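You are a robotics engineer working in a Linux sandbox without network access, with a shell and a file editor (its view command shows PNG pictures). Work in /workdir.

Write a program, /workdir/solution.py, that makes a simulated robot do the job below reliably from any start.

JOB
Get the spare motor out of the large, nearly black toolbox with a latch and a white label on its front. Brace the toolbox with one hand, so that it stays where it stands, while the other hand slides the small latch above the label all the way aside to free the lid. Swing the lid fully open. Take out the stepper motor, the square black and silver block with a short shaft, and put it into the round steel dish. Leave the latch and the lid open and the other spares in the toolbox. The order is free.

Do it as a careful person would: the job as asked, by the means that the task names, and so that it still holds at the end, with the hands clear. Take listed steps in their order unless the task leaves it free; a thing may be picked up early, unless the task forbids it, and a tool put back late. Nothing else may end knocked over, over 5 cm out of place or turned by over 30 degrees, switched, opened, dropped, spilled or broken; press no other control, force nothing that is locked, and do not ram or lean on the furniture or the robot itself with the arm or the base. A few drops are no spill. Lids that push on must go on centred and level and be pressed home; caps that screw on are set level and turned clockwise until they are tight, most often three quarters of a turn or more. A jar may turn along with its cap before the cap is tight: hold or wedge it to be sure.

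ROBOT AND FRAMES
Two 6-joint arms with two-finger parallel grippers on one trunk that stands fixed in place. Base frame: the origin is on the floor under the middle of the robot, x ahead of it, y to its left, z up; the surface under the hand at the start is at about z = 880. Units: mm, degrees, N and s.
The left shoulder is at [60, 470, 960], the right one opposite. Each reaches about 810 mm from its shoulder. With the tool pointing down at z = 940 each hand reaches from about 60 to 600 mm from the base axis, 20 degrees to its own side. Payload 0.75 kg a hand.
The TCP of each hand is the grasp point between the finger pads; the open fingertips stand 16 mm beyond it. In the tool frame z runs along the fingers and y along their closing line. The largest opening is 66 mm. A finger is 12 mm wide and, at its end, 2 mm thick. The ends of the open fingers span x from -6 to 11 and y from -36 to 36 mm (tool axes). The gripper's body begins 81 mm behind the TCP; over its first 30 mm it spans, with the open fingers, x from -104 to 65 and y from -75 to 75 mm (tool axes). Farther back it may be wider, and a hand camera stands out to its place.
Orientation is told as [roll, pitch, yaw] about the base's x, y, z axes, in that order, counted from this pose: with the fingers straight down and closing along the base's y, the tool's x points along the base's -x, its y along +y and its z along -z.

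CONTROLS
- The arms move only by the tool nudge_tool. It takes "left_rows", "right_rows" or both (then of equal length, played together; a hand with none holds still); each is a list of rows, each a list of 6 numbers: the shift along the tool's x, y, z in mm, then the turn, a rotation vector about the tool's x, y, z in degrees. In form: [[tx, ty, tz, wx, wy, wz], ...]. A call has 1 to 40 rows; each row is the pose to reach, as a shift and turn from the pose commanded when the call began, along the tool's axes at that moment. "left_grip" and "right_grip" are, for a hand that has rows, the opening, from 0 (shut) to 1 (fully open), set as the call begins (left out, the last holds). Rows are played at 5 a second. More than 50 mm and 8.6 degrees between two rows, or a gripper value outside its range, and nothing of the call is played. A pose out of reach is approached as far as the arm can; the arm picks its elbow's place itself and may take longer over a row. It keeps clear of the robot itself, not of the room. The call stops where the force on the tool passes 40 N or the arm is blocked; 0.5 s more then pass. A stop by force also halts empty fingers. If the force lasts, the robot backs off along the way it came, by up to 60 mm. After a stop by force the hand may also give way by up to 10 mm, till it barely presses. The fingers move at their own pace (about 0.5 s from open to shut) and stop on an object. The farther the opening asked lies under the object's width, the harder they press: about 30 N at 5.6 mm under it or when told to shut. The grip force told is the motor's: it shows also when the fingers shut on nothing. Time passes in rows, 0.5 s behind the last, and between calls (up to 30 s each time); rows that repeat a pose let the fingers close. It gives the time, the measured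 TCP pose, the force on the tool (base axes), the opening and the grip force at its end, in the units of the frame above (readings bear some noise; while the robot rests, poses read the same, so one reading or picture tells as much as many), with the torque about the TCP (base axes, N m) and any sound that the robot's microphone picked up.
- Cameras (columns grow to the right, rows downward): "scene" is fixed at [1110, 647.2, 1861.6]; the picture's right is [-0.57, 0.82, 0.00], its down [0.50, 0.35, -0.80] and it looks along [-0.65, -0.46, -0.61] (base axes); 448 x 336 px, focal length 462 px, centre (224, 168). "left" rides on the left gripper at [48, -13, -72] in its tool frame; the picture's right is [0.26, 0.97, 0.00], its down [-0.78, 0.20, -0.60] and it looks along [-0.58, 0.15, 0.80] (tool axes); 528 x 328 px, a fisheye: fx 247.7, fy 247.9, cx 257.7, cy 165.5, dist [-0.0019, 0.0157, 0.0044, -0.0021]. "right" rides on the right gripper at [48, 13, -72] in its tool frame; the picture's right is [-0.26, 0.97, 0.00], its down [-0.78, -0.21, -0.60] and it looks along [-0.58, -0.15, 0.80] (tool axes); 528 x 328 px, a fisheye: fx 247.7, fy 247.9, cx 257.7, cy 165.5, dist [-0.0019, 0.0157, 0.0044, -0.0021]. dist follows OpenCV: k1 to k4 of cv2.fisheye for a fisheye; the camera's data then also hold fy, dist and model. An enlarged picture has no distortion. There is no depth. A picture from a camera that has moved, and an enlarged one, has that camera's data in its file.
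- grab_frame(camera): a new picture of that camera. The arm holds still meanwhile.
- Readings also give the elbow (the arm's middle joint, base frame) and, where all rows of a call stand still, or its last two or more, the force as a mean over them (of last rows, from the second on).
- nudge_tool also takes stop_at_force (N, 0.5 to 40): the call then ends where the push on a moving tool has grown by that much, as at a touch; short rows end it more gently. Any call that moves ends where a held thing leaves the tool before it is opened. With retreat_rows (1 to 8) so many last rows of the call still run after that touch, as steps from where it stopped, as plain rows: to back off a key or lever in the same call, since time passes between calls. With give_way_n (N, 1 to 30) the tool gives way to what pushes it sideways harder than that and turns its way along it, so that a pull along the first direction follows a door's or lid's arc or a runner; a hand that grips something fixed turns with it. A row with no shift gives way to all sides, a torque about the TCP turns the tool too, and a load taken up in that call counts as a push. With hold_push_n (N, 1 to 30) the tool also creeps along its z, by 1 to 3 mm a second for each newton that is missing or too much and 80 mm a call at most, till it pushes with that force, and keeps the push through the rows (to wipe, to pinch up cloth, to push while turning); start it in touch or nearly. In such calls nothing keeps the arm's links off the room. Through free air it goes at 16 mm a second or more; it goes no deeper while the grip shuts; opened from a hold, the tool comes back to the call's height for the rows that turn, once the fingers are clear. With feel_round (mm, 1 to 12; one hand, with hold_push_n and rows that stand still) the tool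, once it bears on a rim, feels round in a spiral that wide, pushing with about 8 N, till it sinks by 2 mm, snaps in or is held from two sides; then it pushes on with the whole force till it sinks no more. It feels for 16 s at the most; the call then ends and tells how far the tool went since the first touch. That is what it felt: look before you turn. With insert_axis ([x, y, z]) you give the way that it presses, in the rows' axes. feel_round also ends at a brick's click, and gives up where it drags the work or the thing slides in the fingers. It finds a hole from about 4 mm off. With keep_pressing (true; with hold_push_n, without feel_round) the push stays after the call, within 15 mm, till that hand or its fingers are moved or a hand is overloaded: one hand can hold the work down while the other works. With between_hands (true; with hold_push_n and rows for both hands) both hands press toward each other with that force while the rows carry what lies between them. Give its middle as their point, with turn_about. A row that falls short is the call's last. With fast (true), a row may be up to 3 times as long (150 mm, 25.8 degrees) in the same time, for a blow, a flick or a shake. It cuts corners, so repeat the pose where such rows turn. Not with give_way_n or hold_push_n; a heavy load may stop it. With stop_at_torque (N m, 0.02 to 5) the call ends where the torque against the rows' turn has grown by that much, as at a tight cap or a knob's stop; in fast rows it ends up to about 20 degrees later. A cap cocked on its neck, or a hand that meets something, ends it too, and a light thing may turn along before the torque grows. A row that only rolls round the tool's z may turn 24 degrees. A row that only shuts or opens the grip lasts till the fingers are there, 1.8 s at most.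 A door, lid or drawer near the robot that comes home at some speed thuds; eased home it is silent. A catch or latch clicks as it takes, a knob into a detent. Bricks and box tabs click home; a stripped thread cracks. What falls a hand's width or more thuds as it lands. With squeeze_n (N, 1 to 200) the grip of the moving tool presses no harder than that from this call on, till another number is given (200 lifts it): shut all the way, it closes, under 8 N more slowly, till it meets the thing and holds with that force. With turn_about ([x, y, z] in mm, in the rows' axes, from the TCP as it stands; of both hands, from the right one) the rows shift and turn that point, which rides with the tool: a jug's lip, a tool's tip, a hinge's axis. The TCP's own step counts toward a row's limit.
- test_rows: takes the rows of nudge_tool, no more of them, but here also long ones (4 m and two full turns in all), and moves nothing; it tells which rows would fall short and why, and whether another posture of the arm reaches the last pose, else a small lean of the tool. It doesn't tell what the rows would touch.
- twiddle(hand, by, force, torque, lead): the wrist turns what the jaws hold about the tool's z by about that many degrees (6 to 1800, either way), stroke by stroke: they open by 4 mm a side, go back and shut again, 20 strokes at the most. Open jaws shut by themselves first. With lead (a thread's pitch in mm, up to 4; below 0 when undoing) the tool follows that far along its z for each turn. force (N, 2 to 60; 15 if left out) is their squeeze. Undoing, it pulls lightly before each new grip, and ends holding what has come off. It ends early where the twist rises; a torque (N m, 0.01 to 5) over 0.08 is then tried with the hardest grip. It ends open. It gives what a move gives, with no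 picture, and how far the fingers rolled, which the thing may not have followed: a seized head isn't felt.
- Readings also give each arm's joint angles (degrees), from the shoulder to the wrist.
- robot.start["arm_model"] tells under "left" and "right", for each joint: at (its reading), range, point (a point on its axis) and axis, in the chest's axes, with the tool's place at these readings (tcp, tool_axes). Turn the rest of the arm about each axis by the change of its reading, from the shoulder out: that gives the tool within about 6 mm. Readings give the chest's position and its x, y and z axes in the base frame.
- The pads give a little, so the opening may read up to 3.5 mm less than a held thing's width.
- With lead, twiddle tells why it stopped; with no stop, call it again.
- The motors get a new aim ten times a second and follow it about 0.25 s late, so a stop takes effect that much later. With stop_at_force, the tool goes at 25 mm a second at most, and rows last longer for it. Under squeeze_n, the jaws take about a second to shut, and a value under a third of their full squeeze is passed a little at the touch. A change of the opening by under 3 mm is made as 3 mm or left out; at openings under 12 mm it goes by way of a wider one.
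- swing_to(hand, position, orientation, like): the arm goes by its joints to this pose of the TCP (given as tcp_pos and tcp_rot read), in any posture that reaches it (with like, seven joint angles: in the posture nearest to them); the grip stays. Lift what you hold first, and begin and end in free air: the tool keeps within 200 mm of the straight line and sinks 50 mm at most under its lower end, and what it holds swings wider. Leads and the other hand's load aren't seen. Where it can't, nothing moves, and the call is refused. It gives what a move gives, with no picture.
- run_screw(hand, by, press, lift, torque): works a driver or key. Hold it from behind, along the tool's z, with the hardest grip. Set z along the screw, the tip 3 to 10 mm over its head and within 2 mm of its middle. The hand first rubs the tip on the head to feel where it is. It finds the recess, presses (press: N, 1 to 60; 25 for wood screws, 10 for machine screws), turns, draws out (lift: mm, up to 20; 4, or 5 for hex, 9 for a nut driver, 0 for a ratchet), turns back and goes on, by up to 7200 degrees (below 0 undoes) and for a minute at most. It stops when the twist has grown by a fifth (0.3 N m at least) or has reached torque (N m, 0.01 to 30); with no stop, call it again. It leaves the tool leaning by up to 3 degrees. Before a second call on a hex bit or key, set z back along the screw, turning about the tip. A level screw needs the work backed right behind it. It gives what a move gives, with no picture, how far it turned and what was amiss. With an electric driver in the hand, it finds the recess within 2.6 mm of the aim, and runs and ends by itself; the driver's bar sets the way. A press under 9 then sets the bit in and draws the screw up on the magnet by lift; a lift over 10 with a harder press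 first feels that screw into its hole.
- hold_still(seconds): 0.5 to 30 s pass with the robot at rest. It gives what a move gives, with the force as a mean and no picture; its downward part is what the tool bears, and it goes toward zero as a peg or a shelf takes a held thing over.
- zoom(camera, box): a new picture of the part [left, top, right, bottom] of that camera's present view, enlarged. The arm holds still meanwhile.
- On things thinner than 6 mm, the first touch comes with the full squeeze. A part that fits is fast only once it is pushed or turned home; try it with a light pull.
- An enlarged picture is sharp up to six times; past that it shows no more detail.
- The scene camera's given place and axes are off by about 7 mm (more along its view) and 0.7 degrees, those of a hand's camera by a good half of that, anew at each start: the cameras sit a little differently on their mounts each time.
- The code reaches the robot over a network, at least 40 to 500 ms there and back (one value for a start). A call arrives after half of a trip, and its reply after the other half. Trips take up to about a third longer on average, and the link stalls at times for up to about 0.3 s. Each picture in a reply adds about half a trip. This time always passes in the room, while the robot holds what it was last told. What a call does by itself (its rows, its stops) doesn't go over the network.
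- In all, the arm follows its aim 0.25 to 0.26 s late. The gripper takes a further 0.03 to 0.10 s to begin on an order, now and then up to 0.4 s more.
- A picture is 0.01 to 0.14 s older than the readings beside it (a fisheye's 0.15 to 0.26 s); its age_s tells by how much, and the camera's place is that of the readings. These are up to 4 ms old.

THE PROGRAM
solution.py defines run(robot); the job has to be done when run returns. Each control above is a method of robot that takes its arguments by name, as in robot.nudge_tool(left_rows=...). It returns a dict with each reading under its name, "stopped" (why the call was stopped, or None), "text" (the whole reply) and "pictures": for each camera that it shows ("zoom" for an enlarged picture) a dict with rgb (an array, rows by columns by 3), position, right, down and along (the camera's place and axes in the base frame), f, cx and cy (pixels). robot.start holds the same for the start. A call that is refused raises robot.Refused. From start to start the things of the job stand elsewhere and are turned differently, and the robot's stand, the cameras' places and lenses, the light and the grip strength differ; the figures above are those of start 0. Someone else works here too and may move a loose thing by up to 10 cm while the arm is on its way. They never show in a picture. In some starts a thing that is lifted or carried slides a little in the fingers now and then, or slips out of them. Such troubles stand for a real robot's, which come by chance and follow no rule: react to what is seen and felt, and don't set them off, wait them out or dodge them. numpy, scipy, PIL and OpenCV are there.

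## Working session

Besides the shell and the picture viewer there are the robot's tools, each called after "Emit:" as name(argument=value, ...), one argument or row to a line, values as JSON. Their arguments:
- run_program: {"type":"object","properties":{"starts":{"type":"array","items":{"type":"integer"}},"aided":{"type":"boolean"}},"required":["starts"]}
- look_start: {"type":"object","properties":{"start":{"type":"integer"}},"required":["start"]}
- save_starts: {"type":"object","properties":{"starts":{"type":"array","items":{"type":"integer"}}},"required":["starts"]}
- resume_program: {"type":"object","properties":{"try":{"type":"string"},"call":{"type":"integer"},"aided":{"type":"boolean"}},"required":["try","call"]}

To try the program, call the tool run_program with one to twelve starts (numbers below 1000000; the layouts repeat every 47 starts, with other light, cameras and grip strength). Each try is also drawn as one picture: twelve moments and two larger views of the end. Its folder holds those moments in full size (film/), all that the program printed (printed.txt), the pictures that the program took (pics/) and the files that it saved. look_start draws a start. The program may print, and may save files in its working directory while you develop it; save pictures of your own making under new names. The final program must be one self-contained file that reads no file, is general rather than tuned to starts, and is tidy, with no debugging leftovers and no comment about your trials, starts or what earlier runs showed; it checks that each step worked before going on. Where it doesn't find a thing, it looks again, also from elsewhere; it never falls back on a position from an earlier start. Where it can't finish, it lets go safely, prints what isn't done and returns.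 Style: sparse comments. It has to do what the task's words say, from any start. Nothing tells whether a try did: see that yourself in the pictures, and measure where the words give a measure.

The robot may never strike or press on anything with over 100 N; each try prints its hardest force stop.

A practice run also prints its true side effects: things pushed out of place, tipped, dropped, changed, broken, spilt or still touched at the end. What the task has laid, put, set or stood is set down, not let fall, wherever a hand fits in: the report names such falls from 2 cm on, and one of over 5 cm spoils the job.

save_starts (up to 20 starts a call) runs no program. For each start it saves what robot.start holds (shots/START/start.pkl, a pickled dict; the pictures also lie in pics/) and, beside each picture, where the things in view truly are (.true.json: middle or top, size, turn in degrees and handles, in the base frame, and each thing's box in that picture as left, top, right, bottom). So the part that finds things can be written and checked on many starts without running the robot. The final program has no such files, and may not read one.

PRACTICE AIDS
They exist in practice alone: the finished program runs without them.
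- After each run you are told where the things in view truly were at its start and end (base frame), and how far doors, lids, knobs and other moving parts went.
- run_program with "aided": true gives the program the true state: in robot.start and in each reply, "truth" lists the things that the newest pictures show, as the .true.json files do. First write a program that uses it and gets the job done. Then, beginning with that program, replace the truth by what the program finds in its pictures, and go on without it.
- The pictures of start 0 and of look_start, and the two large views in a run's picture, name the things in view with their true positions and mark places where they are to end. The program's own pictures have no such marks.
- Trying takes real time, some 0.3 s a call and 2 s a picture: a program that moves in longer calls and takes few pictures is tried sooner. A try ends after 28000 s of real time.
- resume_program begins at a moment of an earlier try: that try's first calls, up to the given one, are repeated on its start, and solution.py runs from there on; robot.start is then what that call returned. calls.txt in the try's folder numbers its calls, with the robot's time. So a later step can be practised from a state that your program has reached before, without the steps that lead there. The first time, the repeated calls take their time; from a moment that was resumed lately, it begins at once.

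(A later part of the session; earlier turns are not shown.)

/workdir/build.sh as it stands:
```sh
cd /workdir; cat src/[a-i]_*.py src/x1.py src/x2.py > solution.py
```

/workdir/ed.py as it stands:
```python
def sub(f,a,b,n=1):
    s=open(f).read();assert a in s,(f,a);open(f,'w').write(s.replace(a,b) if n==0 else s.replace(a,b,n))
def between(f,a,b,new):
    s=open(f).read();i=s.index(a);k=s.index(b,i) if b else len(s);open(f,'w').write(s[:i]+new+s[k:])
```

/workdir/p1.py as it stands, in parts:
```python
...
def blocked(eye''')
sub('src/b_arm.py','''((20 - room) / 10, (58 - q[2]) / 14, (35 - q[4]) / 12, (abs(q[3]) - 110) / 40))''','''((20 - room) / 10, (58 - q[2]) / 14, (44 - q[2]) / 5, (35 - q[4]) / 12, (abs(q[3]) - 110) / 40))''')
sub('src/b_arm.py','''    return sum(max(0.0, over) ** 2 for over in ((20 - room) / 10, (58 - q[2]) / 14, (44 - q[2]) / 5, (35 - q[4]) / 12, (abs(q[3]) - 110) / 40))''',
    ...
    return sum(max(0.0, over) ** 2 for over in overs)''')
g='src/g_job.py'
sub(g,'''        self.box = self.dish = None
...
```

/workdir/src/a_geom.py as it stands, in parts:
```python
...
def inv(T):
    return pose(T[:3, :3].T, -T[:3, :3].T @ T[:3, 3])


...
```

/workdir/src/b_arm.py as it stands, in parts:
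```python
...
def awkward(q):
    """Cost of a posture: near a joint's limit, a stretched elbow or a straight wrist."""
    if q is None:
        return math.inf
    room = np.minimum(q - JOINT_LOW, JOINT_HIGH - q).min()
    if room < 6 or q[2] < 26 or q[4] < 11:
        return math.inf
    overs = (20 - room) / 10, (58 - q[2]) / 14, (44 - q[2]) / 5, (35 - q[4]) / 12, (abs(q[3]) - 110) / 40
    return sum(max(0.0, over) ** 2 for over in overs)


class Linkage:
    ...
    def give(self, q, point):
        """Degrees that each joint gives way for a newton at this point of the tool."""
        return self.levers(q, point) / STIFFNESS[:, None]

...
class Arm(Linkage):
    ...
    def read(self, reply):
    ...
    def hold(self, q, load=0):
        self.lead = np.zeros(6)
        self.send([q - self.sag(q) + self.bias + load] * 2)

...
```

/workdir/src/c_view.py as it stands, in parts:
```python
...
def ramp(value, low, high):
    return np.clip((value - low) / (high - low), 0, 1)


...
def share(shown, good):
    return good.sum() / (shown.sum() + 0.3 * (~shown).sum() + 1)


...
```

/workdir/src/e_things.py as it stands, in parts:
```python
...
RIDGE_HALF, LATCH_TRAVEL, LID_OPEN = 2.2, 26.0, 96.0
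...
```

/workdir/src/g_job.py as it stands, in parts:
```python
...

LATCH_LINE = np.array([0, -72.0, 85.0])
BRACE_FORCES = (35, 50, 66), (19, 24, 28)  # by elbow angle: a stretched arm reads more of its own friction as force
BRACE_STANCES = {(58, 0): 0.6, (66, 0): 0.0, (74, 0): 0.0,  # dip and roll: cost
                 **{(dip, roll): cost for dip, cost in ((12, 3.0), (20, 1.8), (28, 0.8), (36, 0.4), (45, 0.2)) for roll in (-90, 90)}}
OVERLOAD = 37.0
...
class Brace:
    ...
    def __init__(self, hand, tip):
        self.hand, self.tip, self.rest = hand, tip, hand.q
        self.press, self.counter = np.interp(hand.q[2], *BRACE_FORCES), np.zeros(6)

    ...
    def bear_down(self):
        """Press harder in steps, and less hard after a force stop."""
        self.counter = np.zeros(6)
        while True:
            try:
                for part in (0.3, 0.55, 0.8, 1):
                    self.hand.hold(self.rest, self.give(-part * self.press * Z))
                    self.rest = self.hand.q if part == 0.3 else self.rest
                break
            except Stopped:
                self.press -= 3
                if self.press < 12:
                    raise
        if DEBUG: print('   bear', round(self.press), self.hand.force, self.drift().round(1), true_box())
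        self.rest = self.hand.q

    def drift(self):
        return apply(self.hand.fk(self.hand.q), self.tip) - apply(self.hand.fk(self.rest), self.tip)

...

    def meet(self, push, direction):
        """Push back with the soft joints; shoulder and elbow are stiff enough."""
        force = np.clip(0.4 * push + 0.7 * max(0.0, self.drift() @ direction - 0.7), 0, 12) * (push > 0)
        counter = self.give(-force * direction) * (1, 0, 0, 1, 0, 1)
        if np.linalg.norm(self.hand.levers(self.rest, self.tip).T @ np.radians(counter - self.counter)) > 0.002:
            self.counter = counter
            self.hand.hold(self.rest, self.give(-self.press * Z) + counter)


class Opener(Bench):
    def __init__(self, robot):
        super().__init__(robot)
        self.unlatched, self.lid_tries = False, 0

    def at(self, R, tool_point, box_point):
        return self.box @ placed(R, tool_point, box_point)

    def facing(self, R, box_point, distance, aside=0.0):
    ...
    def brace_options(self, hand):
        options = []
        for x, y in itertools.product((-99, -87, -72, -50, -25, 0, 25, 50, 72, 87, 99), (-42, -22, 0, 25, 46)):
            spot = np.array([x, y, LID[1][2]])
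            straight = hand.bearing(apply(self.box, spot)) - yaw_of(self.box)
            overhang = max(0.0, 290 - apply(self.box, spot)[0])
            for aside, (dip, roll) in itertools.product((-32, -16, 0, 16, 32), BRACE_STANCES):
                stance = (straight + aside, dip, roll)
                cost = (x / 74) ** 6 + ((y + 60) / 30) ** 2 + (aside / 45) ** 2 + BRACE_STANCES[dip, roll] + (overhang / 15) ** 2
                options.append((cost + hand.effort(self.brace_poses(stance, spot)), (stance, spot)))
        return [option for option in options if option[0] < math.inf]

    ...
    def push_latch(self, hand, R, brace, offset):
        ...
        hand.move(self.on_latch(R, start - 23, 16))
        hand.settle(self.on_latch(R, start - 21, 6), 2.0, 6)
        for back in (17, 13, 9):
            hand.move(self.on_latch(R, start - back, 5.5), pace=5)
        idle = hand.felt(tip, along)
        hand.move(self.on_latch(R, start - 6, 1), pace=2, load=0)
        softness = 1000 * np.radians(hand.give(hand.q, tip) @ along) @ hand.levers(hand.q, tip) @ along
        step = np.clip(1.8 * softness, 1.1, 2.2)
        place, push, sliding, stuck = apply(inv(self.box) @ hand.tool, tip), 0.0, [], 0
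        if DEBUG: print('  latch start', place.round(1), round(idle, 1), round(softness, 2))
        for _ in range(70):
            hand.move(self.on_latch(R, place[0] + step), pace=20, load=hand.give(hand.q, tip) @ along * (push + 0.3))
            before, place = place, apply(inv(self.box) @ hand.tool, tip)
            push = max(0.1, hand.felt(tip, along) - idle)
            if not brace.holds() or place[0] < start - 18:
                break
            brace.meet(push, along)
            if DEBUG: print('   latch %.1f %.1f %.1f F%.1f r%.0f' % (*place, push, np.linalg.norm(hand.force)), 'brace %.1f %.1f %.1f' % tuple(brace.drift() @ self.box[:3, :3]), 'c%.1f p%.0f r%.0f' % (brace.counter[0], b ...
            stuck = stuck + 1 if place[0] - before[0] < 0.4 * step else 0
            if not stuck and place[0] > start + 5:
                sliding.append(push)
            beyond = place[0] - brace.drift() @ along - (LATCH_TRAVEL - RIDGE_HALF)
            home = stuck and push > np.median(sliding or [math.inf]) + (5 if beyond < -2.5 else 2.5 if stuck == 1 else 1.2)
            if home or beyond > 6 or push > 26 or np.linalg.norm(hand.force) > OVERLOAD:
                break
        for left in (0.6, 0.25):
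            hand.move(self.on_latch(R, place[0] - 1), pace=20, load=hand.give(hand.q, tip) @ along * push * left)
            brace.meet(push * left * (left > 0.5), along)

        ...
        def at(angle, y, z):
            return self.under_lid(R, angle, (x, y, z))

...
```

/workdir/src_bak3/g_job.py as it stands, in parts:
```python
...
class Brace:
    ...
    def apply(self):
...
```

```bash
cd /workdir && cat src/d_hand.py src/f_motor.py; cat t47.py t48.py t40.py
```

```text
# ---------------------------------------------------------------- hands

TIP_X, TIP_Z = 3.75, 16.0
TIP = np.array([TIP_X, 0, TIP_Z])
HAND_PARTS = (((-22, -75, -103), (22, 75, -72)), ((-32, -75, -101), (32, 75, -88)), ((-110, -25, -140), (-35, 25, -96)),
              ((38, -23, -92), (65, 23, -72)), ((-35, -35, -215), (35, 35, -103)))
LINK_RADIUS = 40.0
PARKED = np.array([0, -19, 91, 0, 109, 0.0])


def finger_section(back, side, opening=OPEN):
    """Corners of a finger's cross-section, so far behind its tip."""
    low, high = -1.3 - 0.339 * back, 8.8 + 0.205 * back + 0.4 * min(max(back - 50, 0), 20)
    inner, outer = opening / 2 + 0.09 * back, opening / 2 + min(1.6 + 0.424 * back, 27)
    return np.array([[x, side * y, TIP_Z - back] for x, y in ((low, inner), (high, inner), (high, outer), (low, outer))])


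def finger_outline():
    parts = []
    for side in (-1, 1):
        tip, base = finger_section(0, side), finger_section(24, side)
        parts += [edge(tip[0], base[0], -X, 14), edge(tip[0], tip[1], Z, 10), edge(tip[2], base[2], X, 14)]
    return np.concatenate(parts)


def finger_hulls(opening):
    return [np.r_[finger_section(a, side, opening), finger_section(b, side, opening)]
            for side in (-1, 1) for a, b in ((0, 50), (50, 70), (70, 80))]


@functools.lru_cache(None)
def hand_points(opening):
    points = [finger_section(back, side, opening) for side in (-1, 1) for back in range(0, 89, 4)]
    for low, high in HAND_PARTS:
        lattice = grid(*(np.linspace(a, b, int((b - a) / 18) + 2) for a, b in zip(low, high)))
        points.append(lattice[((lattice == low) | (lattice == high)).any(1)])
    return np.concatenate(points)


class Hand(Arm):
    """An arm with its gripper's shape and its camera."""

    def __init__(self, robot, name):
        super().__init__(robot, name)
        self.lens = robot.start["pictures"][name]
        self.camera = self.mount = inv(self.reading) @ camera_pose(self.lens)
        self.calibrated, self.cargo = False, np.zeros((0, 3))
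        free = np.zeros(self.lens["rgb"].shape[:2], np.uint8)
        free[1:-1, 20:-20] = 255
        for hull in finger_hulls(OPEN):
            between = np.concatenate([a + t * (hull - a) for a in hull for t in (0, 0.5)])
            cv2.fillConvexPoly(free, cv2.convexHull(pixel(self.lens, apply(inv(self.camera), between)).astype(np.int32)), 0)
        self.field = cv2.distanceTransform(free, cv2.DIST_L2, 3)

    def blocks(self, q=None):
        """The arm as obstacles."""
        elbow, wrist, T = self.links(self.q if q is None else q)
        T, r = self.as_true(T), LINK_RADIUS
        reach = self.opening / 2
        parts = [block(T, low, high) for low, high in HAND_PARTS]
        parts += [block(T, (-14, -reach - 16, -20), (16, reach + 16, 16)), block(T, (-28, -reach - 27, -72), (31, reach + 27, -20))]
        for a, b in ((self.shoulder, elbow), (elbow, wrist)):
            along = unit(b - a)
            across = unit(np.cross(along, Z + 1e-3 * X))
            parts.append(block(pose(np.column_stack([along, across, np.cross(along, across)]), a), (-r, -r, -r), (310 + r, r, r)))
        return parts

    def clearance(self, q, obstacles, opening=None, behind=None):
        """Least distance from the obstacles and the table of the arm and its cargo, or of what lies behind the tips."""
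        elbow, wrist, T = self.links(q)
        points = np.r_[hand_points(round(self.opening if opening is None else opening)), self.cargo]
        points = apply(self.as_true(T), points if behind is None else points[points[:, 2] < TIP_Z - behind])
        spine = elbow + np.linspace(0, 1, 9)[:, None] * (wrist - elbow)
        points, radius = np.r_[points, spine], np.r_[np.zeros(len(points)), np.full(len(spine), LINK_RADIUS)]
        return (np.minimum(distances(points, obstacles), points[:, 2] - TABLE) - radius).min()

    def room(self, poses, obstacles, opening=None, behind=None):
        return min(self.clearance(self.posture(T), obstacles, opening, behind) for T in poses)

    def swing(self, a, b, pace):
        """Joint positions from a to b, eased at both ends."""
        far = sum(gap(self.fk(a + t * (b - a)), self.fk(a + (t + 0.25) * (b - a)))[0] for t in (0, 0.25, 0.5, 0.75))
        n = int(1.5 * max(far, 6 * np.abs(b - a).max()) / pace) + 2
        return [a + (b - a) * t * t * (3 - 2 * t) for t in np.arange(1, n + 1) / n]

    def routes(self, start, goal):
        """Lists of postures to go by: none, raised ones, the parked one, and last some drawn by lot."""
        up, lot = np.array([0, -1, 0.25, 0, 0, 0]), np.random.default_rng(0)
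        for a, b in sorted(itertools.product((0, 12, 25, 45), repeat=2), key=sum):
            yield [start + a * up] * (a > 0) + [goal + b * up] * (b > 0)
        for a in (12, 25):
            yield [start + a * up, PARKED, goal + a * up]
        for _ in range(25):
            yield [np.clip(q + lot.uniform((-15, -45, -15, 0, -20, 0), (15, 0, 25, 0, 20, 0)), JOINT_LOW + 20, JOINT_HIGH - 5) for q in (start, goal)]

    def travel(self, goal, obstacles, pace=40.0):
        """Go to a posture through free air. Near its ends, a path need only have about as much room as they have."""
        ends = [(self.clearance(q, obstacles), self.fk(q)[:3, 3]) for q in (self.q, goal)]
        best, to_beat = None, 10
        for k, route in enumerate(self.routes(self.q, goal)):
            stops = [self.q, *route, goal]
            path = [q for a, b in zip(stops, stops[1:]) for q in self.swing(a, b, pace)]
            rooms, tips = np.array([self.clearance(q, obstacles) for q in path]), np.array([self.fk(q)[:3, 3] for q in path])
            needed = np.min([room - 2 + 0.2 * np.linalg.norm(tips - tip, axis=1) for room, tip in ends], 0)
            room = (rooms + np.maximum(0, 18 - needed))[rooms < needed].min(initial=50)
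            if room > to_beat:
                best, to_beat = path, room + 4
            if to_beat > (48 if k < 17 else 22):
                break
        if best is None:
            raise NoWay(f"the {self.name} hand finds no free way")
        self.drive(best)

    def hide_from(self, view):
        for frame, half in self.blocks():
            points = apply(inv(frame), corners(-half, half))
            if (apply(inv(view.camera), points)[:, 2] > 20).all():
                view.hide(points)

    def sees(self, tool, points):
        """How far inside the camera's free field, in pixels, the points lie with the tool at this pose."""
        uv = pixel(self.lens, apply(inv(tool @ self.camera), points))
        u, v = np.clip(uv, 0, np.array(self.field.shape[::-1]) - 1).astype(int).T
        return self.field[v, u].min(0)

    def look(self, points, margin=0.15, hide=True):
        """An enlarged picture of these points."""
        uv = pixel(self.lens, apply(inv(self.tool @ self.camera), points))
        size = np.array(self.lens["rgb"].shape[1::-1])
        middle, half = (uv.max(0) + uv.min(0)) / 2, np.maximum(np.ptp(uv, axis=0) * (0.5 + margin), 44)
        low = np.clip(middle - half, 0, size - 88)
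        high = np.clip(middle + half, low + 88, size)
        reply = self.robot.zoom(camera=self.name, box=[float(v) for v in (*low, *high)])
        picture = reply["pictures"]["zoom"]
        self.reading = camera_pose(picture) @ inv(self.mount)
        self.q = self.ik(self.reading, self.q)
        view = View(picture, self.tool @ self.camera)
        for hull in (finger_hulls(self.width) + [self.cargo] * bool(len(self.cargo))) * hide:
            view.hide(apply(self.tool, hull), 3 + view.f / 150)
        if DEBUG: keep(self, view, reply)
        return view

    def look_around(self):
        return self.look(apply(self.tool @ self.camera, [[-200, -70, 100], [200, 70, 100]]), 0)

    def calibrate(self):
        """Find where the camera sits on its mount from the open fingertips, seen against the table."""
        outline = finger_outline()
        view = self.look(apply(self.tool, outline[:, 0]), 0.2, hide=False)
        view.camera = self.camera
        uv, normal = view.normals(outline)
        guesses = grid(range(-10, 11), range(-10, 11), range(-10, 11, 2)) @ self.camera[:3, :3].T
        uv = view.project(outline[::2, 0] - guesses[:, None])
        step = view.sample(view.tone, uv + 4 * normal[::2]) - view.sample(view.tone, uv - 4 * normal[::2])
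        start = np.r_[guesses[np.clip(step, -0.3, 0.6).sum(1).argmax()], 0, 0, 0]
        x, _, good = fit_edges(view, lambda x: moved(self.camera @ inv(nudged(self.camera, x)), outline),
                               start, [5, 5, 5, 0.1, 0.1, 0.1], (8, 4, 2), 0.3)
        if DEBUG: print('calib', self.name, x[:3].round(1), good.reshape(2, -1).mean(1))
        if good.reshape(2, -1).mean(1).min() > 0.85:
            self.camera, self.calibrated = nudged(self.camera, x), True


# ---------------------------------------------------------------- the motor (origin in its face, z along its shaft)

MOTOR = ((-17.5, -17.5, -36), (17.5, 17.5, 0))
MOTOR_BLACK = ((-17, -17, -35.8), (17, 17, -7))
MOTOR_HULL = np.r_[corners(*MOTOR), [[0, 0, 22]]]
MOTOR_MIDDLE = np.array([0, 0, -18.0])


def face_edges(count):
    return np.concatenate([moved(pose(turn(a * Z)), edge((17.7, -15, 0), (17.7, 15, 0), -X, count)) for a in (0, 90, 180, 270)])


def peaks(scores, places, yaws, period, count):
    """Poses at the highest of the scores by yaw and place, kept apart."""
    for _ in range(count):
        i, k = np.unravel_index(scores.argmax(), scores.shape)
        yield pose(turn(yaws[i] * Z), places[k])
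        far = np.linalg.norm(places - places[k], axis=1)
        scores -= 0.15 * (far < 14) + 9 * np.outer(np.abs(wrap(yaws - yaws[i], period)) < 14, far < 5)


def search_face(view, places):
    """The likeliest poses of the motor's silver face at these places."""
    shine, edges, yaws, scores = np.log(view.silver + 12), face_edges(5), np.arange(0, 90, 9), []
    for yaw in yaws:
        inside, outside = (view.at(shine, places[:, None] + (edges[:, 0] + d * edges[:, 2]) @ turn(yaw * Z).T, np.nan) for d in (3, -3))
        sides = np.nan_to_num(np.clip(inside - outside, -0.3, 0.6), nan=0.15).reshape(-1, 4, 5).mean(2)
        scores.append(sides.mean(1) + sides.min(1))
    return list(peaks(np.array(scores), places, yaws, 90, 10))


def fit_face(view, face):
    edges, scale = face_edges(16), view.scale(face[:3, 3])
    x, shown, good = fit_edges(view, lambda x: moved(nudged(face, x), edges), np.zeros(6), [12, 12, 12, 1.0, 1.0, 8],
                               scale * np.array([4, 2.5, 1.2, 0.8]), 0.15, max(1.5, 0.5 * scale), "silver")
    face = nudged(face, x)
    shine = np.percentile(view.at(view.light, apply(face, np.r_[0.55 * edges[:, 0], 0.8 * edges[:, 0]]), 0), 80)
    return share(shown, good) * ramp(shine, 25, 55), face


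def tilt_of(motor):
    return math.degrees(math.acos(np.clip(motor[2, 2], -1, 1)))


def lying(motor):
    return tilt_of(motor) > 15


def leaning(motor):
    return lying(motor) and abs(tilt_of(motor) - 90) > 6


def resting(middle, yaw, tilt):
    """The motor's pose, tipped so far from upright, with its middle here."""
    return placed(turn(yaw * Z) @ turn(tilt * X), MOTOR_MIDDLE, middle)


def black_outlines(view, motor):
    """Two outlines of a lying motor's black part: all of it, and its upper side alone, as the others may mirror the table."""
    eye, edges = apply(inv(motor), view.camera[:3, 3]), cuboid_edges(*MOTOR_BLACK, 3)
    capped, upper = edges[:, 0, 2] == MOTOR_BLACK[1][2], edges[:, 0, 1] == MOTOR_BLACK[1][1]
    beside = edges[:, 0] + 1.5 * edges[:, 2]
    shown, outer = ~blocked(eye, beside, [block(np.eye(4), *MOTOR)], 1), ~blocked(eye, beside, [block(np.eye(4), *MOTOR_BLACK)])
    edges[capped, 2] = Z
    return edges[shown & (capped | outer)], edges[upper] * [[1, 1, 1], [1, 1, 1], [1, 0, 1]]


def fit_side(view, motor, edges):
    """Fit an outline of a lying motor; the fit counts for less without the silver cap at its end."""
    middle, scale, slack = pose(p=MOTOR_MIDDLE), view.scale(motor[:3, 3]), 12 if leaning(motor) else 0.5
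    start, edges = motor @ middle, moved(inv(middle), edges)
    x, shown, good = fit_edges(view, lambda x: moved(nudged(start, x), edges), np.zeros(6), [15, 15, 4, slack, slack, 8],
                               scale * np.array([9, 5, 2.5, 1.5]), 0.18, max(1.5, 1.2 * scale))
    motor = nudged(start, x) @ inv(middle)
    cap, black, behind = (np.log(np.median(view.at(view.silver, apply(motor, grid(range(-12, 13, 3), [17], [z])), 0)) + 12)
                          for z in (-3.5, -20, -39.5))
    return share(shown, good) * (0.6 + 0.4 * ramp(cap - behind, 0, 0.15)) * ramp(cap - black, 0.1, 0.4), motor


def dark_patches(view, middles):
    """The places where a small dark block best stands out from a bright ground."""
    dark = ramp(-view.against_wood[0], 0.45, 0.9)
    inside, around = (view.at(dark, middles[:, None] + circle(r, 17, 16)[:, 0], unseen).mean(1) for r, unseen in ((12, 0), (32, 0.3)))
    return [spot[:3, 3] for spot in peaks((inside - around)[None], middles, np.zeros(1), 360, 4)]


def middle_height(tilt):
    return 18 * (abs(math.cos(math.radians(tilt))) + math.sin(math.radians(tilt)))


def find_standing(view, floors, expected):
    """The motor upright at one of these places. Gives the share of its face's outline that fits, and its pose."""
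    return max((fit_face(view, face) for face in search_face(view, floors + 36 * Z) + expected), key=lambda fit: fit[0])


def find_lying(view, floors, yaws, tilt):
    motors = [resting(middle, yaw, tilt) for middle in dark_patches(view, floors + middle_height(tilt) * Z) for yaw in yaws]
    return max((fit_side(view, motor, edges) for motor in motors for edges in black_outlines(view, motor)), key=lambda fit: fit[0])
import glob,re,numpy as np
for f in sorted(glob.glob('runs/03[3-9]_*/out.txt')+glob.glob('runs/04*/out.txt')):
    o=open(f).read();L=re.findall(r'^   latch (\S+) (\S+) \S+ F(\S+) r\S+ brace (\S+) (\S+) \S+ c\S+ p(\S+) r\S+ ?(T.*)?$',o,re.M)
    if not L: continue
    a=np.array([[float(v) for v in l[:6]] for l in L]);x=a[:,0]-a[:,3];m=(x>7)&(x<20)&(a[:,2]>1)
    b=re.findall(r'brace (\[.*?\]) (\[.*?\])',o)[-1];st=len(re.findall('left stopped.*force',o));n=o.count('latch start')
    print(f[5:-8],re.findall(r'^latch (\w).*?\((.*?)\)',o,re.M)[-1],b[0].replace('.','').replace(' ',''),b[1][:-4],'F%.0f'%(np.median(a[m,2]) if m.any() else -1),'p',int(a[-1,5]),'pushes',n,'stops',st,L[-1][6])
exec(open('offl.py').read().split("if __name__")[0])
s=int(sys.argv[1]);j=job(s);j.box=shifted(j.box,(float(sys.argv[2]),float(sys.argv[3]),0));h=j.right;b=j.left;R_=aimed(int(sys.argv[4]),31)
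busy=j.around()+[k for T in j.latch_poses(R_) for k in h.blocks(h.posture(T))]
for x,y in ((-72,-42),(-87,-42),(-72,-22),(-80,-22),(-87,-22),(-99,-22),(-72,0)):
  for dip in (20,28,36):
    o=[]
    for aside,roll in itertools.product((-16,0,16),(-90,)):
        spot=np.array([x,y,105.]);st=(b.bearing(apply(j.box,spot))-yaw_of(j.box)+aside,dip,roll);P=j.brace_poses(st,spot);q=b.posture(P[2])
        if q is None: o.append('-');continue
        o.append('q%.0f busy%.0f box%.0f'%(q[2],b.room([P[2]],busy,66),b.room([P[2]],j.box_blocks(),66,60)))
    print(x,y,dip,o)
from kept import *
import sys
for f in sys.argv[1:]:
    K=kept(f);out=[]
    for i,k in enumerate(K):
        if k['stage'] not in('seek','pick') or k['box'] is None: continue
        v=k['view'];box=k['box']
        c=v.on_level(v.size/2,TABLE+40)
        if distances([c],[block(box,*BODY)])[0]>0: continue
        if v.size[0]/v.scale(c)>300: continue
        places=apply(box,grid(np.arange(-102,103,3),np.arange(-48,52,3),[3]))
        places=places[v.shows(v.project(places+36*Z))]
        if len(places)<20: continue
        q,m=find_standing(v,places,[])
        e=face_edges(5)[:,0]
        ins=np.r_[0.8*e,0.55*e];a=v.at(v.light,apply(m,ins),np.nan);b=v.at(v.light,apply(m,1.4*e),np.nan)
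        out.append('%d:q%.2f %s in %.0f/%.0f out %.0f'%(i,q,apply(inv(box),m[:3,3])[:2].round().astype(int),np.nanmedian(a),np.nanpercentile(a,80),np.nanmedian(b)))
    print(f[5:],' | '.join(out[:9]))
```

```bash
cd /workdir && python3 t47.py | tail -50; sed -n 1,90p runs/041_start189/out.txt | cut -c1-150
```

```text
037_start118 ('l', '85, 44, 0') [2103690] [-25 -22  F10 p 28 pushes 1 stops 0 T 2 1 0 L26.0
037_start119 ('r', '78, 37, 0') [-553690] [-50 -22  F6 p 28 pushes 1 stops 1 T 1 2 1 L26.0
037_start124 ('r', '85, 37, 0') [1636-90] [-72 -42  F9 p 28 pushes 1 stops 0 T -0 2 0 L26.0
037_start125 ('r', '85, 44, 0') [-92890] [-72 -42  F15 p 28 pushes 1 stops 0 T 1 4 2 L26.0
037_start126 ('r', '85, 37, 0') [-1728-90] [-72 -42  F13 p 28 pushes 1 stops 0 T 1 4 2 L26.0
037_start127 ('r', '64, 25, 0') [1028-90] [-72 -42  F15 p 28 pushes 1 stops 0 T 2 2 1 L26.0
037_start128 ('l', '85, 37, 0') [1974590] [ 50 -22  F13 p 28 pushes 1 stops 0 T 4 3 1 L26.0
037_start129 ('r', '85, 37, 0') [1660] [-50 -22  F8 p 28 pushes 1 stops 0 T 0 0 1 L26.0
037_start130 ('r', '78, 37, 0') [336-90] [-72 -42  F10 p 28 pushes 1 stops 0 T 4 0 2 L26.0
037_start131 ('r', '71, 37, 0') [-745-90] [-72 -42  F11 p 28 pushes 1 stops 0 T 11 1 5 L26.0
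037_start132 ('r', '29, 25, 0') [-733690] [  0 -22  F4 p 24 pushes 5 stops 2 T 1 5 2 L21.3
037_start133 ('l', '71, 37, 0') [-1013690] [ 72 -42  F9 p 28 pushes 1 stops 0 T 1 -2 1 L26.0
038_start119 ('r', '78, 37, 0') [-553690] [-50 -22  F5 p 28 pushes 1 stops 0 T 2 3 1 L26.0
038_start131 ('r', '71, 37, 0') [-745-90] [-72 -42  F10 p 28 pushes 1 stops 0 T -1 4 2 L26.0
038_start132 ('r', '36, 25, 0') [-8136-90] [ 50 -22  F-1 p 25 pushes 2 stops 2 T 2 1 2 L26.0
038_start134 ('l', '64, 31, 0') [208660] [ 50 -22  F6 p 28 pushes 1 stops 0 T 0 2 -1 L26.0
038_start135 ('l', '78, 31, 0') [23345-90] [  0 -22  F12 p 28 pushes 1 stops 0 T -0 -1 -1 L26.0
038_start136 ('l', '71, 31, 0') [211660] [ 50 -22  F14 p 28 pushes 1 stops 0 T 4 0 3 L26.0
040_start138 ('r', '64, 37, 0') [-828-90] [-72 -42  F8 p 28 pushes 1 stops 0 
040_start139 ('r', '78, 37, 0') [-69580] [-72 -42  F14 p 28 pushes 1 stops 0 
040_start140 ('r', '71, 37, 0') [-228-90] [-72 -42  F9 p 28 pushes 1 stops 0 
040_start141 ('r', '78, 37, 0') [436-90] [-72 -42  F13 p 28 pushes 1 stops 0 
040_start142 ('r', '71, 31, 0') [-6136-90] [-72 -22  F6 p 28 pushes 1 stops 4 
040_start143 ('r', '71, 37, 0') [-683690] [ 50 -22  F8 p 28 pushes 1 stops 0 
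040_start144 ('r', '85, 44, 0') [528-90] [-72 -42  F8 p 28 pushes 1 stops 0 
040_start145 ('r', '78, 37, 0') [-645-90] [-72 -42  F13 p 28 pushes 1 stops 0 
040_start146 ('r', '85, 37, 0') [2128-90] [-72 -42  F14 p 24 pushes 3 stops 2 
040_start179 ('r', '36, 12, 0') [-753690] [ 50 -22  F4 p 26 pushes 16 stops 10 
041_start186 ('r', '78, 37, 0') [-69580] [-72 -42  F10 p 26 pushes 4 stops 1 T 4 16 7 L26.0
041_start189 ('r', '36, 37, 0') [-1002890] [  0   0  F12 p 25 pushes 13 stops 4 T 24 61 37 L26.0
041_start190 ('r', '71, 37, 0') [-8436-90] [ 50 -22  F4 p 25 pushes 1 stops 0 T 3 1 2 L26.0
041_start193 ('r', '85, 37, 0') [3728-90] [-87 -42  F11 p 27 pushes 1 stops 0 T 6 6 4 L26.0
041_start195 ('l', '85, 25, 0') [203660] [-25 -22  F8 p 28 pushes 1 stops 0 T 1 -0 0 L26.0
041_start213 ('r', '78, 37, 0') [-553690] [-50 -22  F13 p 24 pushes 2 stops 1 T 7 8 4 L26.0
041_start226 ('r', '36, 25, 0') [-7336-90] [  0 -22  F7 p 25 pushes 1 stops 0 T 3 2 2 L26.0
== survey
calib right [-1.6  2.6 -1.1] [1.   0.08]
calib right [-1.8  2.7 -1.4] [1. 1.]
calib left [ 2.3  1.4 -0.9] [1. 1.]
  sight right [0.84] [42] ([491.0, -101.0, 879.0], 2)
  sight left [0.93] [55] ([553.0, -103.0, 901.0], 5)
  label 0.6 2 lid 0
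  dish right 0.77 [444. 230. 878.]
  dish left 0.88 [482. 215. 884.]
SURVEY box [527. -98.] 4 dish [463. 222.] lid 0
plan to the latch with the toolbox braced 7.4
== latch
latch right (57, 31, 0) brace [-62.  36. -90.] [-87 -22 105]
  anchor right [18.1 22.7 -8.4] [-2.7 -0.1  6.2] 30 7
  outline 0.65
  anchor left [27.8 42.3  7.7] [1.  4.2 0.5] 51 4
  brace [-60.  36. -90.] [-72   0 105]
  anchor right [ 0.1 -1.4  0.8] [ 0.2 -0.2  0.5] 29 7
   bear 22 [ 1.7 -2.  19.5] [-0.5  1.8 -1.3] T 1 -2 0 L0.0
  anchor right [-1.9  3.2  0.4] [ 0.1  0.1 -0.6] 30 7
  offset 0.5 T 1 -2 0 L0.0
== latched
  latch start [ -4.2 -75.4  84.2] 0.2 0.9
   latch -1.2 -74.7 84.4 F0.1 r19 brace 0.3 0.1 0.2 c0.0 p22 r20 T 1 -1 0 L0.0
   latch 0.6 -73.5 84.6 F0.1 r21 brace 1.2 0.6 0.1 c0.0 p22 r20 T 1 0 1 L0.0
   latch 1.9 -72.3 84.9 F1.0 r11 brace 2.3 1.6 -0.1 c0.3 p22 r17 T 2 2 2 L0.0
   latch 2.6 -71.3 84.9 F2.5 r17 brace 2.3 1.8 -0.1 c0.5 p22 r22 T 2 3 2 L0.1
REPLY left stopped in row 2 (left hand): the force on the tool passed its limit at 40 N (the readings are from after the stop); the commanded pose is 
   bear 20 [ 2.3 -3.4 11.9] [-0.6  1.4 -1.3] T 3 3 2 L0.1
  anchor right [-4.5 -4.3 -0.3] [-0.  -0.  -1.9] 25 5
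  offset 0.5 T 2 4 2 L0.1
== latched
  latch start [ -5.7 -74.2  84. ] -0.0 0.93
   latch -2.4 -74.2 84.3 F0.1 r15 brace -0.3 0.6 0.2 c0.0 p20 r14 T 2 4 2 L0.1
   latch -0.3 -73.4 83.2 F0.1 r18 brace -0.1 0.8 0.2 c0.0 p20 r15 T 2 5 2 L0.1
   latch 0.8 -72.3 83.1 F0.8 r20 brace 0.3 1.2 0.4 c0.0 p20 r14 T 2 6 3 L0.1
   latch 1.6 -71.7 82.6 F2.0 r15 brace 1.1 2.1 0.1 c0.2 p20 r36 T 3 7 3 L0.2
   latch 2.1 -71.1 82.9 F3.9 r9 brace 0.9 2.4 0.1 c0.4 p20 r23 T 3 7 3 L0.2
   latch 2.5 -71.0 83.8 F5.8 r13 brace 0.2 3.3 0.0 c0.6 p20 r32 T 3 8 3 L0.2
   latch 2.6 -70.8 84.5 F7.7 r17 brace 0.2 3.2 -0.1 c0.7 p20 r18 T 3 8 4 L0.3
   latch 3.6 -70.3 84.3 F9.1 r25 brace 0.7 3.5 -0.1 c0.7 p20 r19 T 3 8 4 L0.3
   latch 4.4 -70.0 84.3 F10.6 r23 brace 0.8 3.7 -0.1 c1.0 p20 r15 T 4 9 4 L0.4
   latch 6.3 -70.0 84.8 F11.6 r18 brace 0.6 3.6 0.0 c1.0 p20 r13 T 5 9 5 L0.4
   latch 8.2 -69.5 84.8 F12.5 r25 brace 1.5 3.2 0.1 c1.3 p20 r17 T 6 9 5 L0.5
   latch 10.0 -68.8 84.8 F13.5 r27 brace 1.3 3.1 0.3 c1.3 p20 r16 T 6 10 6 L0.5
   latch 12.0 -68.6 84.9 F14.4 r27 brace 0.9 3.1 0.3 c1.3 p20 r15 T 8 11 6 L0.5
   latch 14.0 -68.1 85.2 F15.4 r24 brace -0.2 2.8 -0.1 c1.4 p20 r16 T 9 11 7 L0.6
   latch 14.8 -68.4 85.1 F17.2 r26 brace -1.0 2.6 -0.1 c1.6 p20 r14 T 10 11 7 L0.7
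   latch 31.3 -86.3 90.8 F1.3 r10 brace -1.5 2.6 0.2 c0.1 p20 r25 T 10 11 8 L0.7
  anchor right [-21.4  -4.1   0.7] [-0.1  0.1 -5.8] 21 3
  offset 1.0 T 10 11 8 L0.7
== latched
  latch start [ -7.1 -73.4  85.6] -0.0 0.98
   latch -4.3 -72.4 85.7 F0.1 r15 brace -1.6 2.7 0.1 c0.1 p20 r18 T 10 11 8 L0.7
   latch -2.9 -72.6 85.4 F0.7 r14 brace -1.6 2.7 0.1 c0.1 p20 r19 T 10 11 8 L0.7
   latch -0.4 -71.8 85.7 F1.1 r13 brace -1.5 2.7 0.1 c0.1 p20 r18 T 10 11 8 L0.7
   latch 0.3 -71.3 85.6 F2.5 r23 brace -1.2 2.9 0.1 c0.1 p20 r17 T 11 12 8 L0.7
   latch 2.1 -70.0 85.8 F3.7 r15 brace 0.1 3.5 -0.3 c0.3 p20 r17 T 11 14 9 L0.8
   latch 3.0 -69.6 85.8 F5.8 r25 brace 0.5 3.5 -0.3 c0.5 p20 r32 T 12 14 9 L0.8
   latch 3.6 -68.7 85.8 F8.4 r17 brace 1.0 3.6 -0.1 c0.8 p20 r14 T 12 15 9 L0.9
   latch 4.2 -68.4 85.8 F10.9 r22 brace 1.0 3.6 -0.1 c1.1 p20 r13 T 12 15 10 L1.0
   latch 5.7 -68.2 85.8 F12.8 r28 brace 0.9 3.7 0.0 c1.2 p20 r16 T 13 15 10 L1.0
   latch 7.7 -67.9 85.9 F14.8 r25 brace 0.2 3.4 -0.1 c1.4 p20 r16 T 14 16 10 L1.1
   latch 9.4 -67.9 86.1 F16.8 r27 brace -2.2 2.3 -0.1 c1.5 p20 r30 T 16 15 11 L1.2
   latch 12.0 -69.1 85.8 F17.3 r28 brace -2.7 1.5 0.2 c1.5 p20 r28 T 17 15 11 L1.2
   latch 28.2 -87.3 90.4 F2.1 r14 brace -3.4 2.2 -0.3 c0.2 p20 r14 T 18 16 12 L1.2
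  anchor right [-18.   -2.7  -1.7] [-0.2  0.1 -4.2] 33 6
  offset 1.5 T 18 16 12 L1.2
== latched
  latch start [ -7.1 -72.7  85.5] 0.7 0.99
   latch -6.6 -71.7 85.0 F0.2 r15 brace -3.3 2.3 -0.1 c0.0 p20 r14 T 18 16 12 L1.2
   latch -5.3 -71.7 85.3 F0.1 r16 brace -3.3 2.3 -0.1 c0.0 p20 r16 T 18 16 12 L1.2
   latch -4.0 -71.9 85.3 F0.2 r16 brace -3.3 2.3 -0.1 c0.0 p20 r14 T 18 16 12 L1.2
   latch -2.4 -71.7 85.1 F0.3 r17 brace -3.3 2.3 -0.1 c0.0 p20 r15 T 18 16 12 L1.2
   latch -1.4 -71.6 84.7 F0.8 r19 brace -3.3 2.3 -0.1 c0.0 p20 r14 T 18 16 12 L1.2
   latch -1.1 -70.8 84.3 F1.8 r20 brace -3.3 2.3 -0.2 c0.2 p20 r20 T 18 16 12 L1.2
   latch 4.1 -72.5 88.9 F0.1 r5 brace -2.7 2.3 0.1 c0.0 p20 r15 T 18 17 13 L1.3
   latch 7.2 -71.2 85.7 F0.1 r17 brace -2.7 2.3 0.2 c0.0 p20 r14 T 18 17 13 L1.3
   latch 11.0 -71.1 86.4 F0.1 r16 brace -2.7 2.3 0.2 c0.0 p20 r16 T 18 17 13 L1.3
   latch 13.5 -71.3 86.4 F0.1 r18 brace -2.7 2.3 0.2 c0.0 p20 r16 T 18 17 13 L1.3
   latch 16.4 -72.0 85.7 F0.1 r18 brace -2.7 2.3 0.2 c0.0 p20 r15 T 18 17 13 L1.3
   latch 18.4 -72.3 86.1 F0.1 r18 brace -2.7 2.3 0.2 c0.0 p20 r14 T 18 17 13 L1.3
   latch 20.0 -72.1 85.5 F0.1 r17 brace -2.7 2.3 0.2 c0.0 p20 r14 T 18 17 13 L1.3
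   latch 22.0 -72.2 86.0 F0.1 r19 brace -2.6 2.3 0.2 c0.0 p20 r15 T 18 17 13 L1.3
   latch 23.6 -72.1 86.0 F0.1 r19 brace -2.6 2.4 0.2 c0.0 p20 r14 T 18 17 13 L1.3
   latch 24.7 -72.0 85.7 F0.1 r19 brace -2.6 2.4 0.2 c0.0 p20 r13 T 18 17 13 L1.3
   latch 25.9 -72.1 85.5 F0.1 r19 brace -2.6 2.4 0.1 c0.0 p20 r14 T 18 17 12 L1.3
   latch 27.4 -71.9 85.8 F0.1 r18 brace -2.6 2.4 0.1 c0.0 p20 r13 T 18 17 12 L1.3
  anchor right [-1.8 -3.1 -0.6] [-0.   0.2 -0.5] 33 7
  offset 1.5 T 18 17 12 L1.3
```

```bash
cd /workdir && cp -r src src_bak7 && cat > /tmp/e.py <<'EOF'
exec(open('ed.py').read())
g='src/g_job.py'
sub(g,'''LATCH_LINE = np.array([0, -72.0, 85.0])
BRACE_FORCES = (35, 50, 66), (19, 24, 28)  # by elbow angle: a stretched arm reads more of its own friction as force
''','''LATCH_LINE = np.array([0, -72.8, 85.0])
BRACE_FORCE = 28.0
''')
sub(g,"((12, 3.0), (20, 1.8), (28, 0.8), (36, 0.4), (45, 0.2))","((12, 3.0), (20, 1.8), (28, 0.8), (32, 0.6), (36, 0.4), (45, 0.2))")
sub(g,"self.press, self.counter = np.interp(hand.q[2], *BRACE_FORCES), np.zeros(6)","self.press, self.counter = BRACE_FORCE, np.zeros(3)")
sub(g,'''        self.counter = np.zeros(6)
        while True:''','''        self.counter = np.zeros(3)
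        while True:''')
sub(g,"self.press -= 3","self.press -= 2")
between(g,"    def meet(self, push, direction):","class Opener",'''    def meet(self, push, direction):
        """Push back with the soft joints; shoulder and elbow are stiff enough."""
        force = np.clip(max(3.0, 0.4 * push) + 0.7 * max(0.0, self.drift() @ direction - 0.7), 0, 12) * (push > 0)
        if np.linalg.norm(force * direction + self.counter) > 2.2:
            self.counter = -force * direction
            self.hand.hold(self.rest, self.give(-self.press * Z) + self.give(self.counter) * (1, 0, 0, 1, 0, 1))


''')
sub(g,"itertools.product((-99, -87, -72, -50, -25, 0, 25, 50, 72, 87, 99), (-42, -22, 0, 25, 46))","itertools.product((-99, -87, -80, -72, -50, -25, 0, 25, 50, 72, 87, 99), (-42, -32, -22, 0, 25, 46))")
sub(g,'''                cost = (x / 74) ** 6 + ((y + 60) / 30) ** 2 + (aside / 45) ** 2 + BRACE_STANCES[dip, roll] + (overhang / 15) ** 2
''','''                cost = (x / 74) ** 6 + ((y + 60) / (24 if x < 0 else 30)) ** 2 + (aside / 45) ** 2 + (overhang / 15) ** 2
                cost += BRACE_STANCES[dip, roll]
''')
sub(g,'''        place, push, sliding, stuck = apply(inv(self.box) @ hand.tool, tip), 0.0, [], 0
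''','''        place, push, sliding, stuck = apply(inv(self.box) @ hand.tool, tip), 0.0, [], 0
        brace.meet(0.1, along)
''')
sub(g,'''            if not stuck and place[0] > start + 5:
                sliding.append(push)
            beyond = place[0] - brace.drift() @ along - (LATCH_TRAVEL - RIDGE_HALF)
            home = stuck and push''','''            beyond = place[0] - brace.drift() @ along - (LATCH_TRAVEL - RIDGE_HALF)
            if not stuck and beyond > offset + 6 - LATCH_TRAVEL:
                sliding.append(push)
            home = stuck and beyond > -9 and push''')
sub(g,"% (brace.counter[0], brace.press","% (np.linalg.norm(brace.counter), brace.press")
sub('src/b_arm.py',"(44 - q[2]) / 5","(41 - q[2]) / 3.5")
sub('src/f_motor.py','''    shine = np.percentile(view.at(view.light, apply(face, np.r_[0.55 * edges[:, 0], 0.8 * edges[:, 0]]), 0), 80)
    return share(shown, good) * ramp(shine, 25, 55), face''','''    tones = view.at(view.light, apply(face, np.r_[0.55 * edges[:, 0], 0.8 * edges[:, 0]]), -1)
    return share(shown, good) * ramp(np.percentile(tones[tones >= min(tones.max(), 0)], 80), 25, 55), face''')
EOF
python3 /tmp/e.py && sh build.sh && cat src/c_view.py | sed -n 1,187p; cat offl.py
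```

```text
# ---------------------------------------------------------------- pictures

def camera_pose(picture):
    axes = np.column_stack([picture["right"], picture["down"], picture["along"]])
    return pose(Rotation.from_matrix(axes).as_matrix(), picture["position"])


def pixel(picture, points):
    """Where points in the camera's own frame fall in its whole picture, fisheye or not."""
    p = np.asarray(points, float)
    off = np.hypot(p[..., 0], p[..., 1]) + 1e-9
    scale = np.arctan2(off, p[..., 2]) / off if picture.get("model") == "fisheye" else 1 / np.maximum(p[..., 2], 1)
    return p[..., :2] * (picture["f"] * scale)[..., None] + (picture["cx"], picture["cy"])


def ramp(value, low, high):
    return np.clip((value - low) / (high - low), 0, 1)


class View:
    """A picture without distortion, and the pose of the camera that took it."""

    def __init__(self, picture, camera):
        self.rgb = np.asarray(picture["rgb"]).astype(np.float32)
        self.f, self.centre = picture["f"], np.array([picture["cx"], picture["cy"]]) - 0.5
        self.camera = camera
        self.size = np.array(self.rgb.shape[1::-1])
        self.light = cv2.GaussianBlur(self.rgb.mean(2), (0, 0), 0.8)
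        self.tone = np.log(self.light + 12)
        soft = cv2.GaussianBlur(self.rgb, (0, 0), 1.2) + 8
        self.warmth = np.log(soft[..., 0] / soft[..., 2])
        self.hidden = np.zeros(self.light.shape, np.uint8)

    def project(self, points):
        p = (np.asarray(points, float) - self.camera[:3, 3]) @ self.camera[:3, :3]
        return self.centre + self.f * p[..., :2] / np.maximum(p[..., 2:], 1)

    def rays(self, uv):
        d = (np.asarray(uv, float) - self.centre) / self.f
        return np.concatenate([d, np.ones_like(d[..., :1])], -1) @ self.camera[:3, :3].T

    def on_level(self, uv, height):
        d = self.rays(uv)
        return self.camera[:3, 3] + d * (height - self.camera[2, 3]) / d[..., 2:]

    def scale(self, point):
        """Pixels to a millimetre at this point."""
        return self.f / max((point - self.camera[:3, 3]) @ self.camera[:3, 2], 1)

    def sample(self, image, uv):
        flat = np.asarray(uv, np.float32).reshape(-1, 2)
        padded = np.resize(flat, (-(-len(flat) // 1024), 1024, 2))
        values = cv2.remap(image, padded, None, cv2.INTER_LINEAR, borderMode=cv2.BORDER_REPLICATE)
        return values.ravel()[:len(flat)].reshape(np.shape(uv)[:-1])

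    def at(self, image, points, unseen):
        """What an image of this view holds at points in the room."""
        uv = self.project(points)
        return np.where(self.shows(uv), self.sample(image, uv), unseen)

    def against_wood(self):
        """Tone and warmth, counted from those of the bare table: the warm, bright part of the picture."""
        seen = self.hidden == 0
        tone, warmth = self.tone[seen], self.warmth[seen]
        bright = tone > np.percentile(tone, 97) - 0.6
        bare = bright & (warmth >= np.percentile(warmth[bright], 85) - 0.12)
        return self.tone - np.median(tone[bare]), self.warmth - np.median(warmth[bare])

    def woody(self):
        tone, warmth = self.against_wood
        return ramp(warmth, -0.2, -0.08) * ramp(tone, -0.8, -0.5)

    def glow(self):
        """Brightness, with what is greyer than wood toned down."""
        return self.light * np.exp(np.clip(self.against_wood[1], -0.4, 0))

    def silver(self):
        """Brightness, with what is greyer than wood toned up."""
        return self.light * np.exp(-2.5 * np.clip(self.against_wood[1], -0.25, 0.05))

    def shows(self, uv):
        return ((uv > 1) & (uv < self.size - 2)).all(-1) & (self.sample(self.hidden, uv) == 0)

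    def hide(self, points, margin=0):
        """Leave out what lies behind the convex hull of these points."""
        hull = cv2.convexHull(np.clip(self.project(points), -9000, 9000).round().astype(np.int32))
        cv2.fillConvexPoly(self.hidden, hull, 255)
        if margin:
            cv2.polylines(self.hidden, [hull], True, 255, 2 * int(margin))

    def normals(self, edges):
        """Picture points of model edges, and unit normals toward their brighter side."""
        uv = self.project(edges[:, 0])
        along = unit(self.project(edges[:, 0] + edges[:, 1]) - uv + 1e-9)
        normal = np.stack([-along[:, 1], along[:, 0]], -1)
        side = ((self.project(edges[:, 0] + edges[:, 2]) - uv) * normal).sum(-1)
        return uv, normal * np.where(side < 0, -1, 1)[:, None]

    def match(self, edges, reach, contrast, cue):
        """Look across each edge for a step up in the image named by cue; "relief" takes a step either way.
        Gives points, normals and which were found."""
        uv, normal = self.normals(edges)
        offsets = np.arange(-reach - 2, reach + 2.1, 0.5)
        lines = uv[:, None] + offsets[:, None] * normal[:, None]
        profile = self.sample(self.light if cue == "relief" else getattr(self, cue), lines)
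        step = profile[:, 6:] - profile[:, :-6]
        step = np.abs(step) if cue == "relief" else step
        offsets, rows = offsets[3:-3], np.arange(len(uv))
        relative = step / ((profile[:, 6:] + profile[:, :-6]) / 2 + 12)
        weight = self.shows(lines[:, 3:-3]) * (1 - 0.4 * (offsets / (reach + 1)) ** 2)
        k = 1 + np.argmax((np.sqrt(np.maximum(step, 0) * np.maximum(relative, 0)) * weight)[:, 1:-1], 1)
        a, b, c = step[rows, k - 1], step[rows, k], step[rows, k + 1]
        at = offsets[k] + 0.25 * np.clip((a - c) / np.minimum(a - 2 * b + c, -1e-6), -2, 2)
        found = (relative[rows, k] > contrast) & self.shows(uv) & (weight[rows, k] > 0)
        return uv + at[:, None] * normal, normal, found


def edge(a, b, brighter, count):
    """Samples of a straight edge: rows of point, direction and the way to its brighter side."""
    a, b = np.asarray(a, float), np.asarray(b, float)
    t = (np.arange(count) + 1.0)[:, None] / (count + 1)
    return np.stack([a + t * (b - a), np.tile(unit(b - a), (count, 1)), np.tile(unit(brighter), (count, 1))], 1)


def outline(points, counts):
    """Edges of a flat polygon that is brighter than what is around it."""
    middle = np.mean(points, 0)
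    return np.concatenate([edge(a, b, middle - (a + b) / 2, n) for a, b, n in zip(points, np.roll(points, -1, 0), counts)])


def circle(radius, height, count):
    out = np.array([heading(a) for a in np.linspace(0, 360, count, endpoint=False)])
    return np.stack([radius * out + height * Z, np.cross(Z, out), out], 1)


def cuboid_edges(low, high, spacing):
    """The twelve edges of a dark cuboid."""
    middle = np.add(low, high) / 2
    return np.concatenate([edge(a, b, np.sign((a + b) / 2 - middle), max(1, round(np.abs(b - a).max() / spacing)))
                           for a, b in itertools.combinations(corners(low, high), 2) if np.count_nonzero(a - b) == 1])


def moved(T, edges):
    out = edges @ T[:3, :3].T
    out[:, 0] += T[:3, 3]
    return out


def on_steps(view, edges, contrast, within, cue):
    """For each edge, whether it shows and whether it lies on a step in the picture."""
    target, _, found = view.match(edges, round(2 * within), contrast, cue)
    uv = view.project(edges[:, 0])
    return view.shows(uv), found & (np.linalg.norm(target - uv, axis=1) < within)


def fit_edges(view, model, x, spread, reaches, contrast, within=1.5, cue="light"):
    """Fit the parameters of model(x) -> edges to the picture; spread is how far each may be from zero.
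    Gives the parameters, and which edges show and which fit."""
    x, prior = np.array(x, float), np.diag(1 / np.square(spread))
    for reach in reaches:
        target, normal, found = view.match(model(x), max(2, round(reach)), contrast, cue)
        if found.sum() < 6:
            break

        def misses(x):
            return ((view.project(model(x)[:, 0]) - target) * normal).sum(1)[found]

        for leeway in (0.9, 0.6, 0.4, 0.3):
            r = misses(x)
            J = np.stack([(misses(x + d) - r) / 0.01 for d in 0.01 * np.eye(len(x))], 1)
            w = 1 / (1 + (r / max(0.6, leeway * reach)) ** 2) ** 2 / max(1, reach / 3) ** 2
            x -= np.linalg.solve(J.T @ (w[:, None] * J) + prior, J.T @ (w * r) + prior @ x)
    return x, *on_steps(view, model(x), contrast, within, cue)


def share(shown, good):
    return good.sum() / (shown.sum() + 0.3 * (~shown).sum() + 1)


def nudged(T, x):
    """A pose shifted by x[:3] and turned by x[3:] about its own origin."""
    return pose(turn(x[3:6]) @ T[:3, :3], T[:3, 3] + x[:3])
import sys,time
exec(open('/workdir/solution.py').read())
from truthlib import *
class R: pass
DEBUG=False
def job(s,cls=None):
    r=R();r.start=start(s);j=(cls or Opener)(r);T=truth(s);c=T['spares case']
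    j.box=flat_pose(*c['centre'][:2],c['yaw']);j.dish=flat_pose(*T['steel parts dish']['centre'][:2],0);return j
ORDER=sorted(range(47),key=lambda s:wrap(truth(s)['spares case']['yaw']+90))
if __name__=='__main__':
  for s in map(int,sys.argv[1:]) if sys.argv[1:] else ORDER:
    j=job(s);t=time.time();o='%2d '%s
    try:
        h,Rl,Rb,sp=j.plan_latch();b=h.partner;o+='%s%s e%.0f|%s%s e%.0f %.0fs'%(h.name[0],describe(Rl)[:2],h.effort(j.latch_poses(Rl)),tuple(int(round(v)) for v in Rb),sp[:2].astype(int),b.effort(j.brace_poses(Rb,sp)),time.time()-t)
    except Failed as e: o+=str(e)
    print(o.replace(', ',' '),end=' ;; ',flush=True)
```

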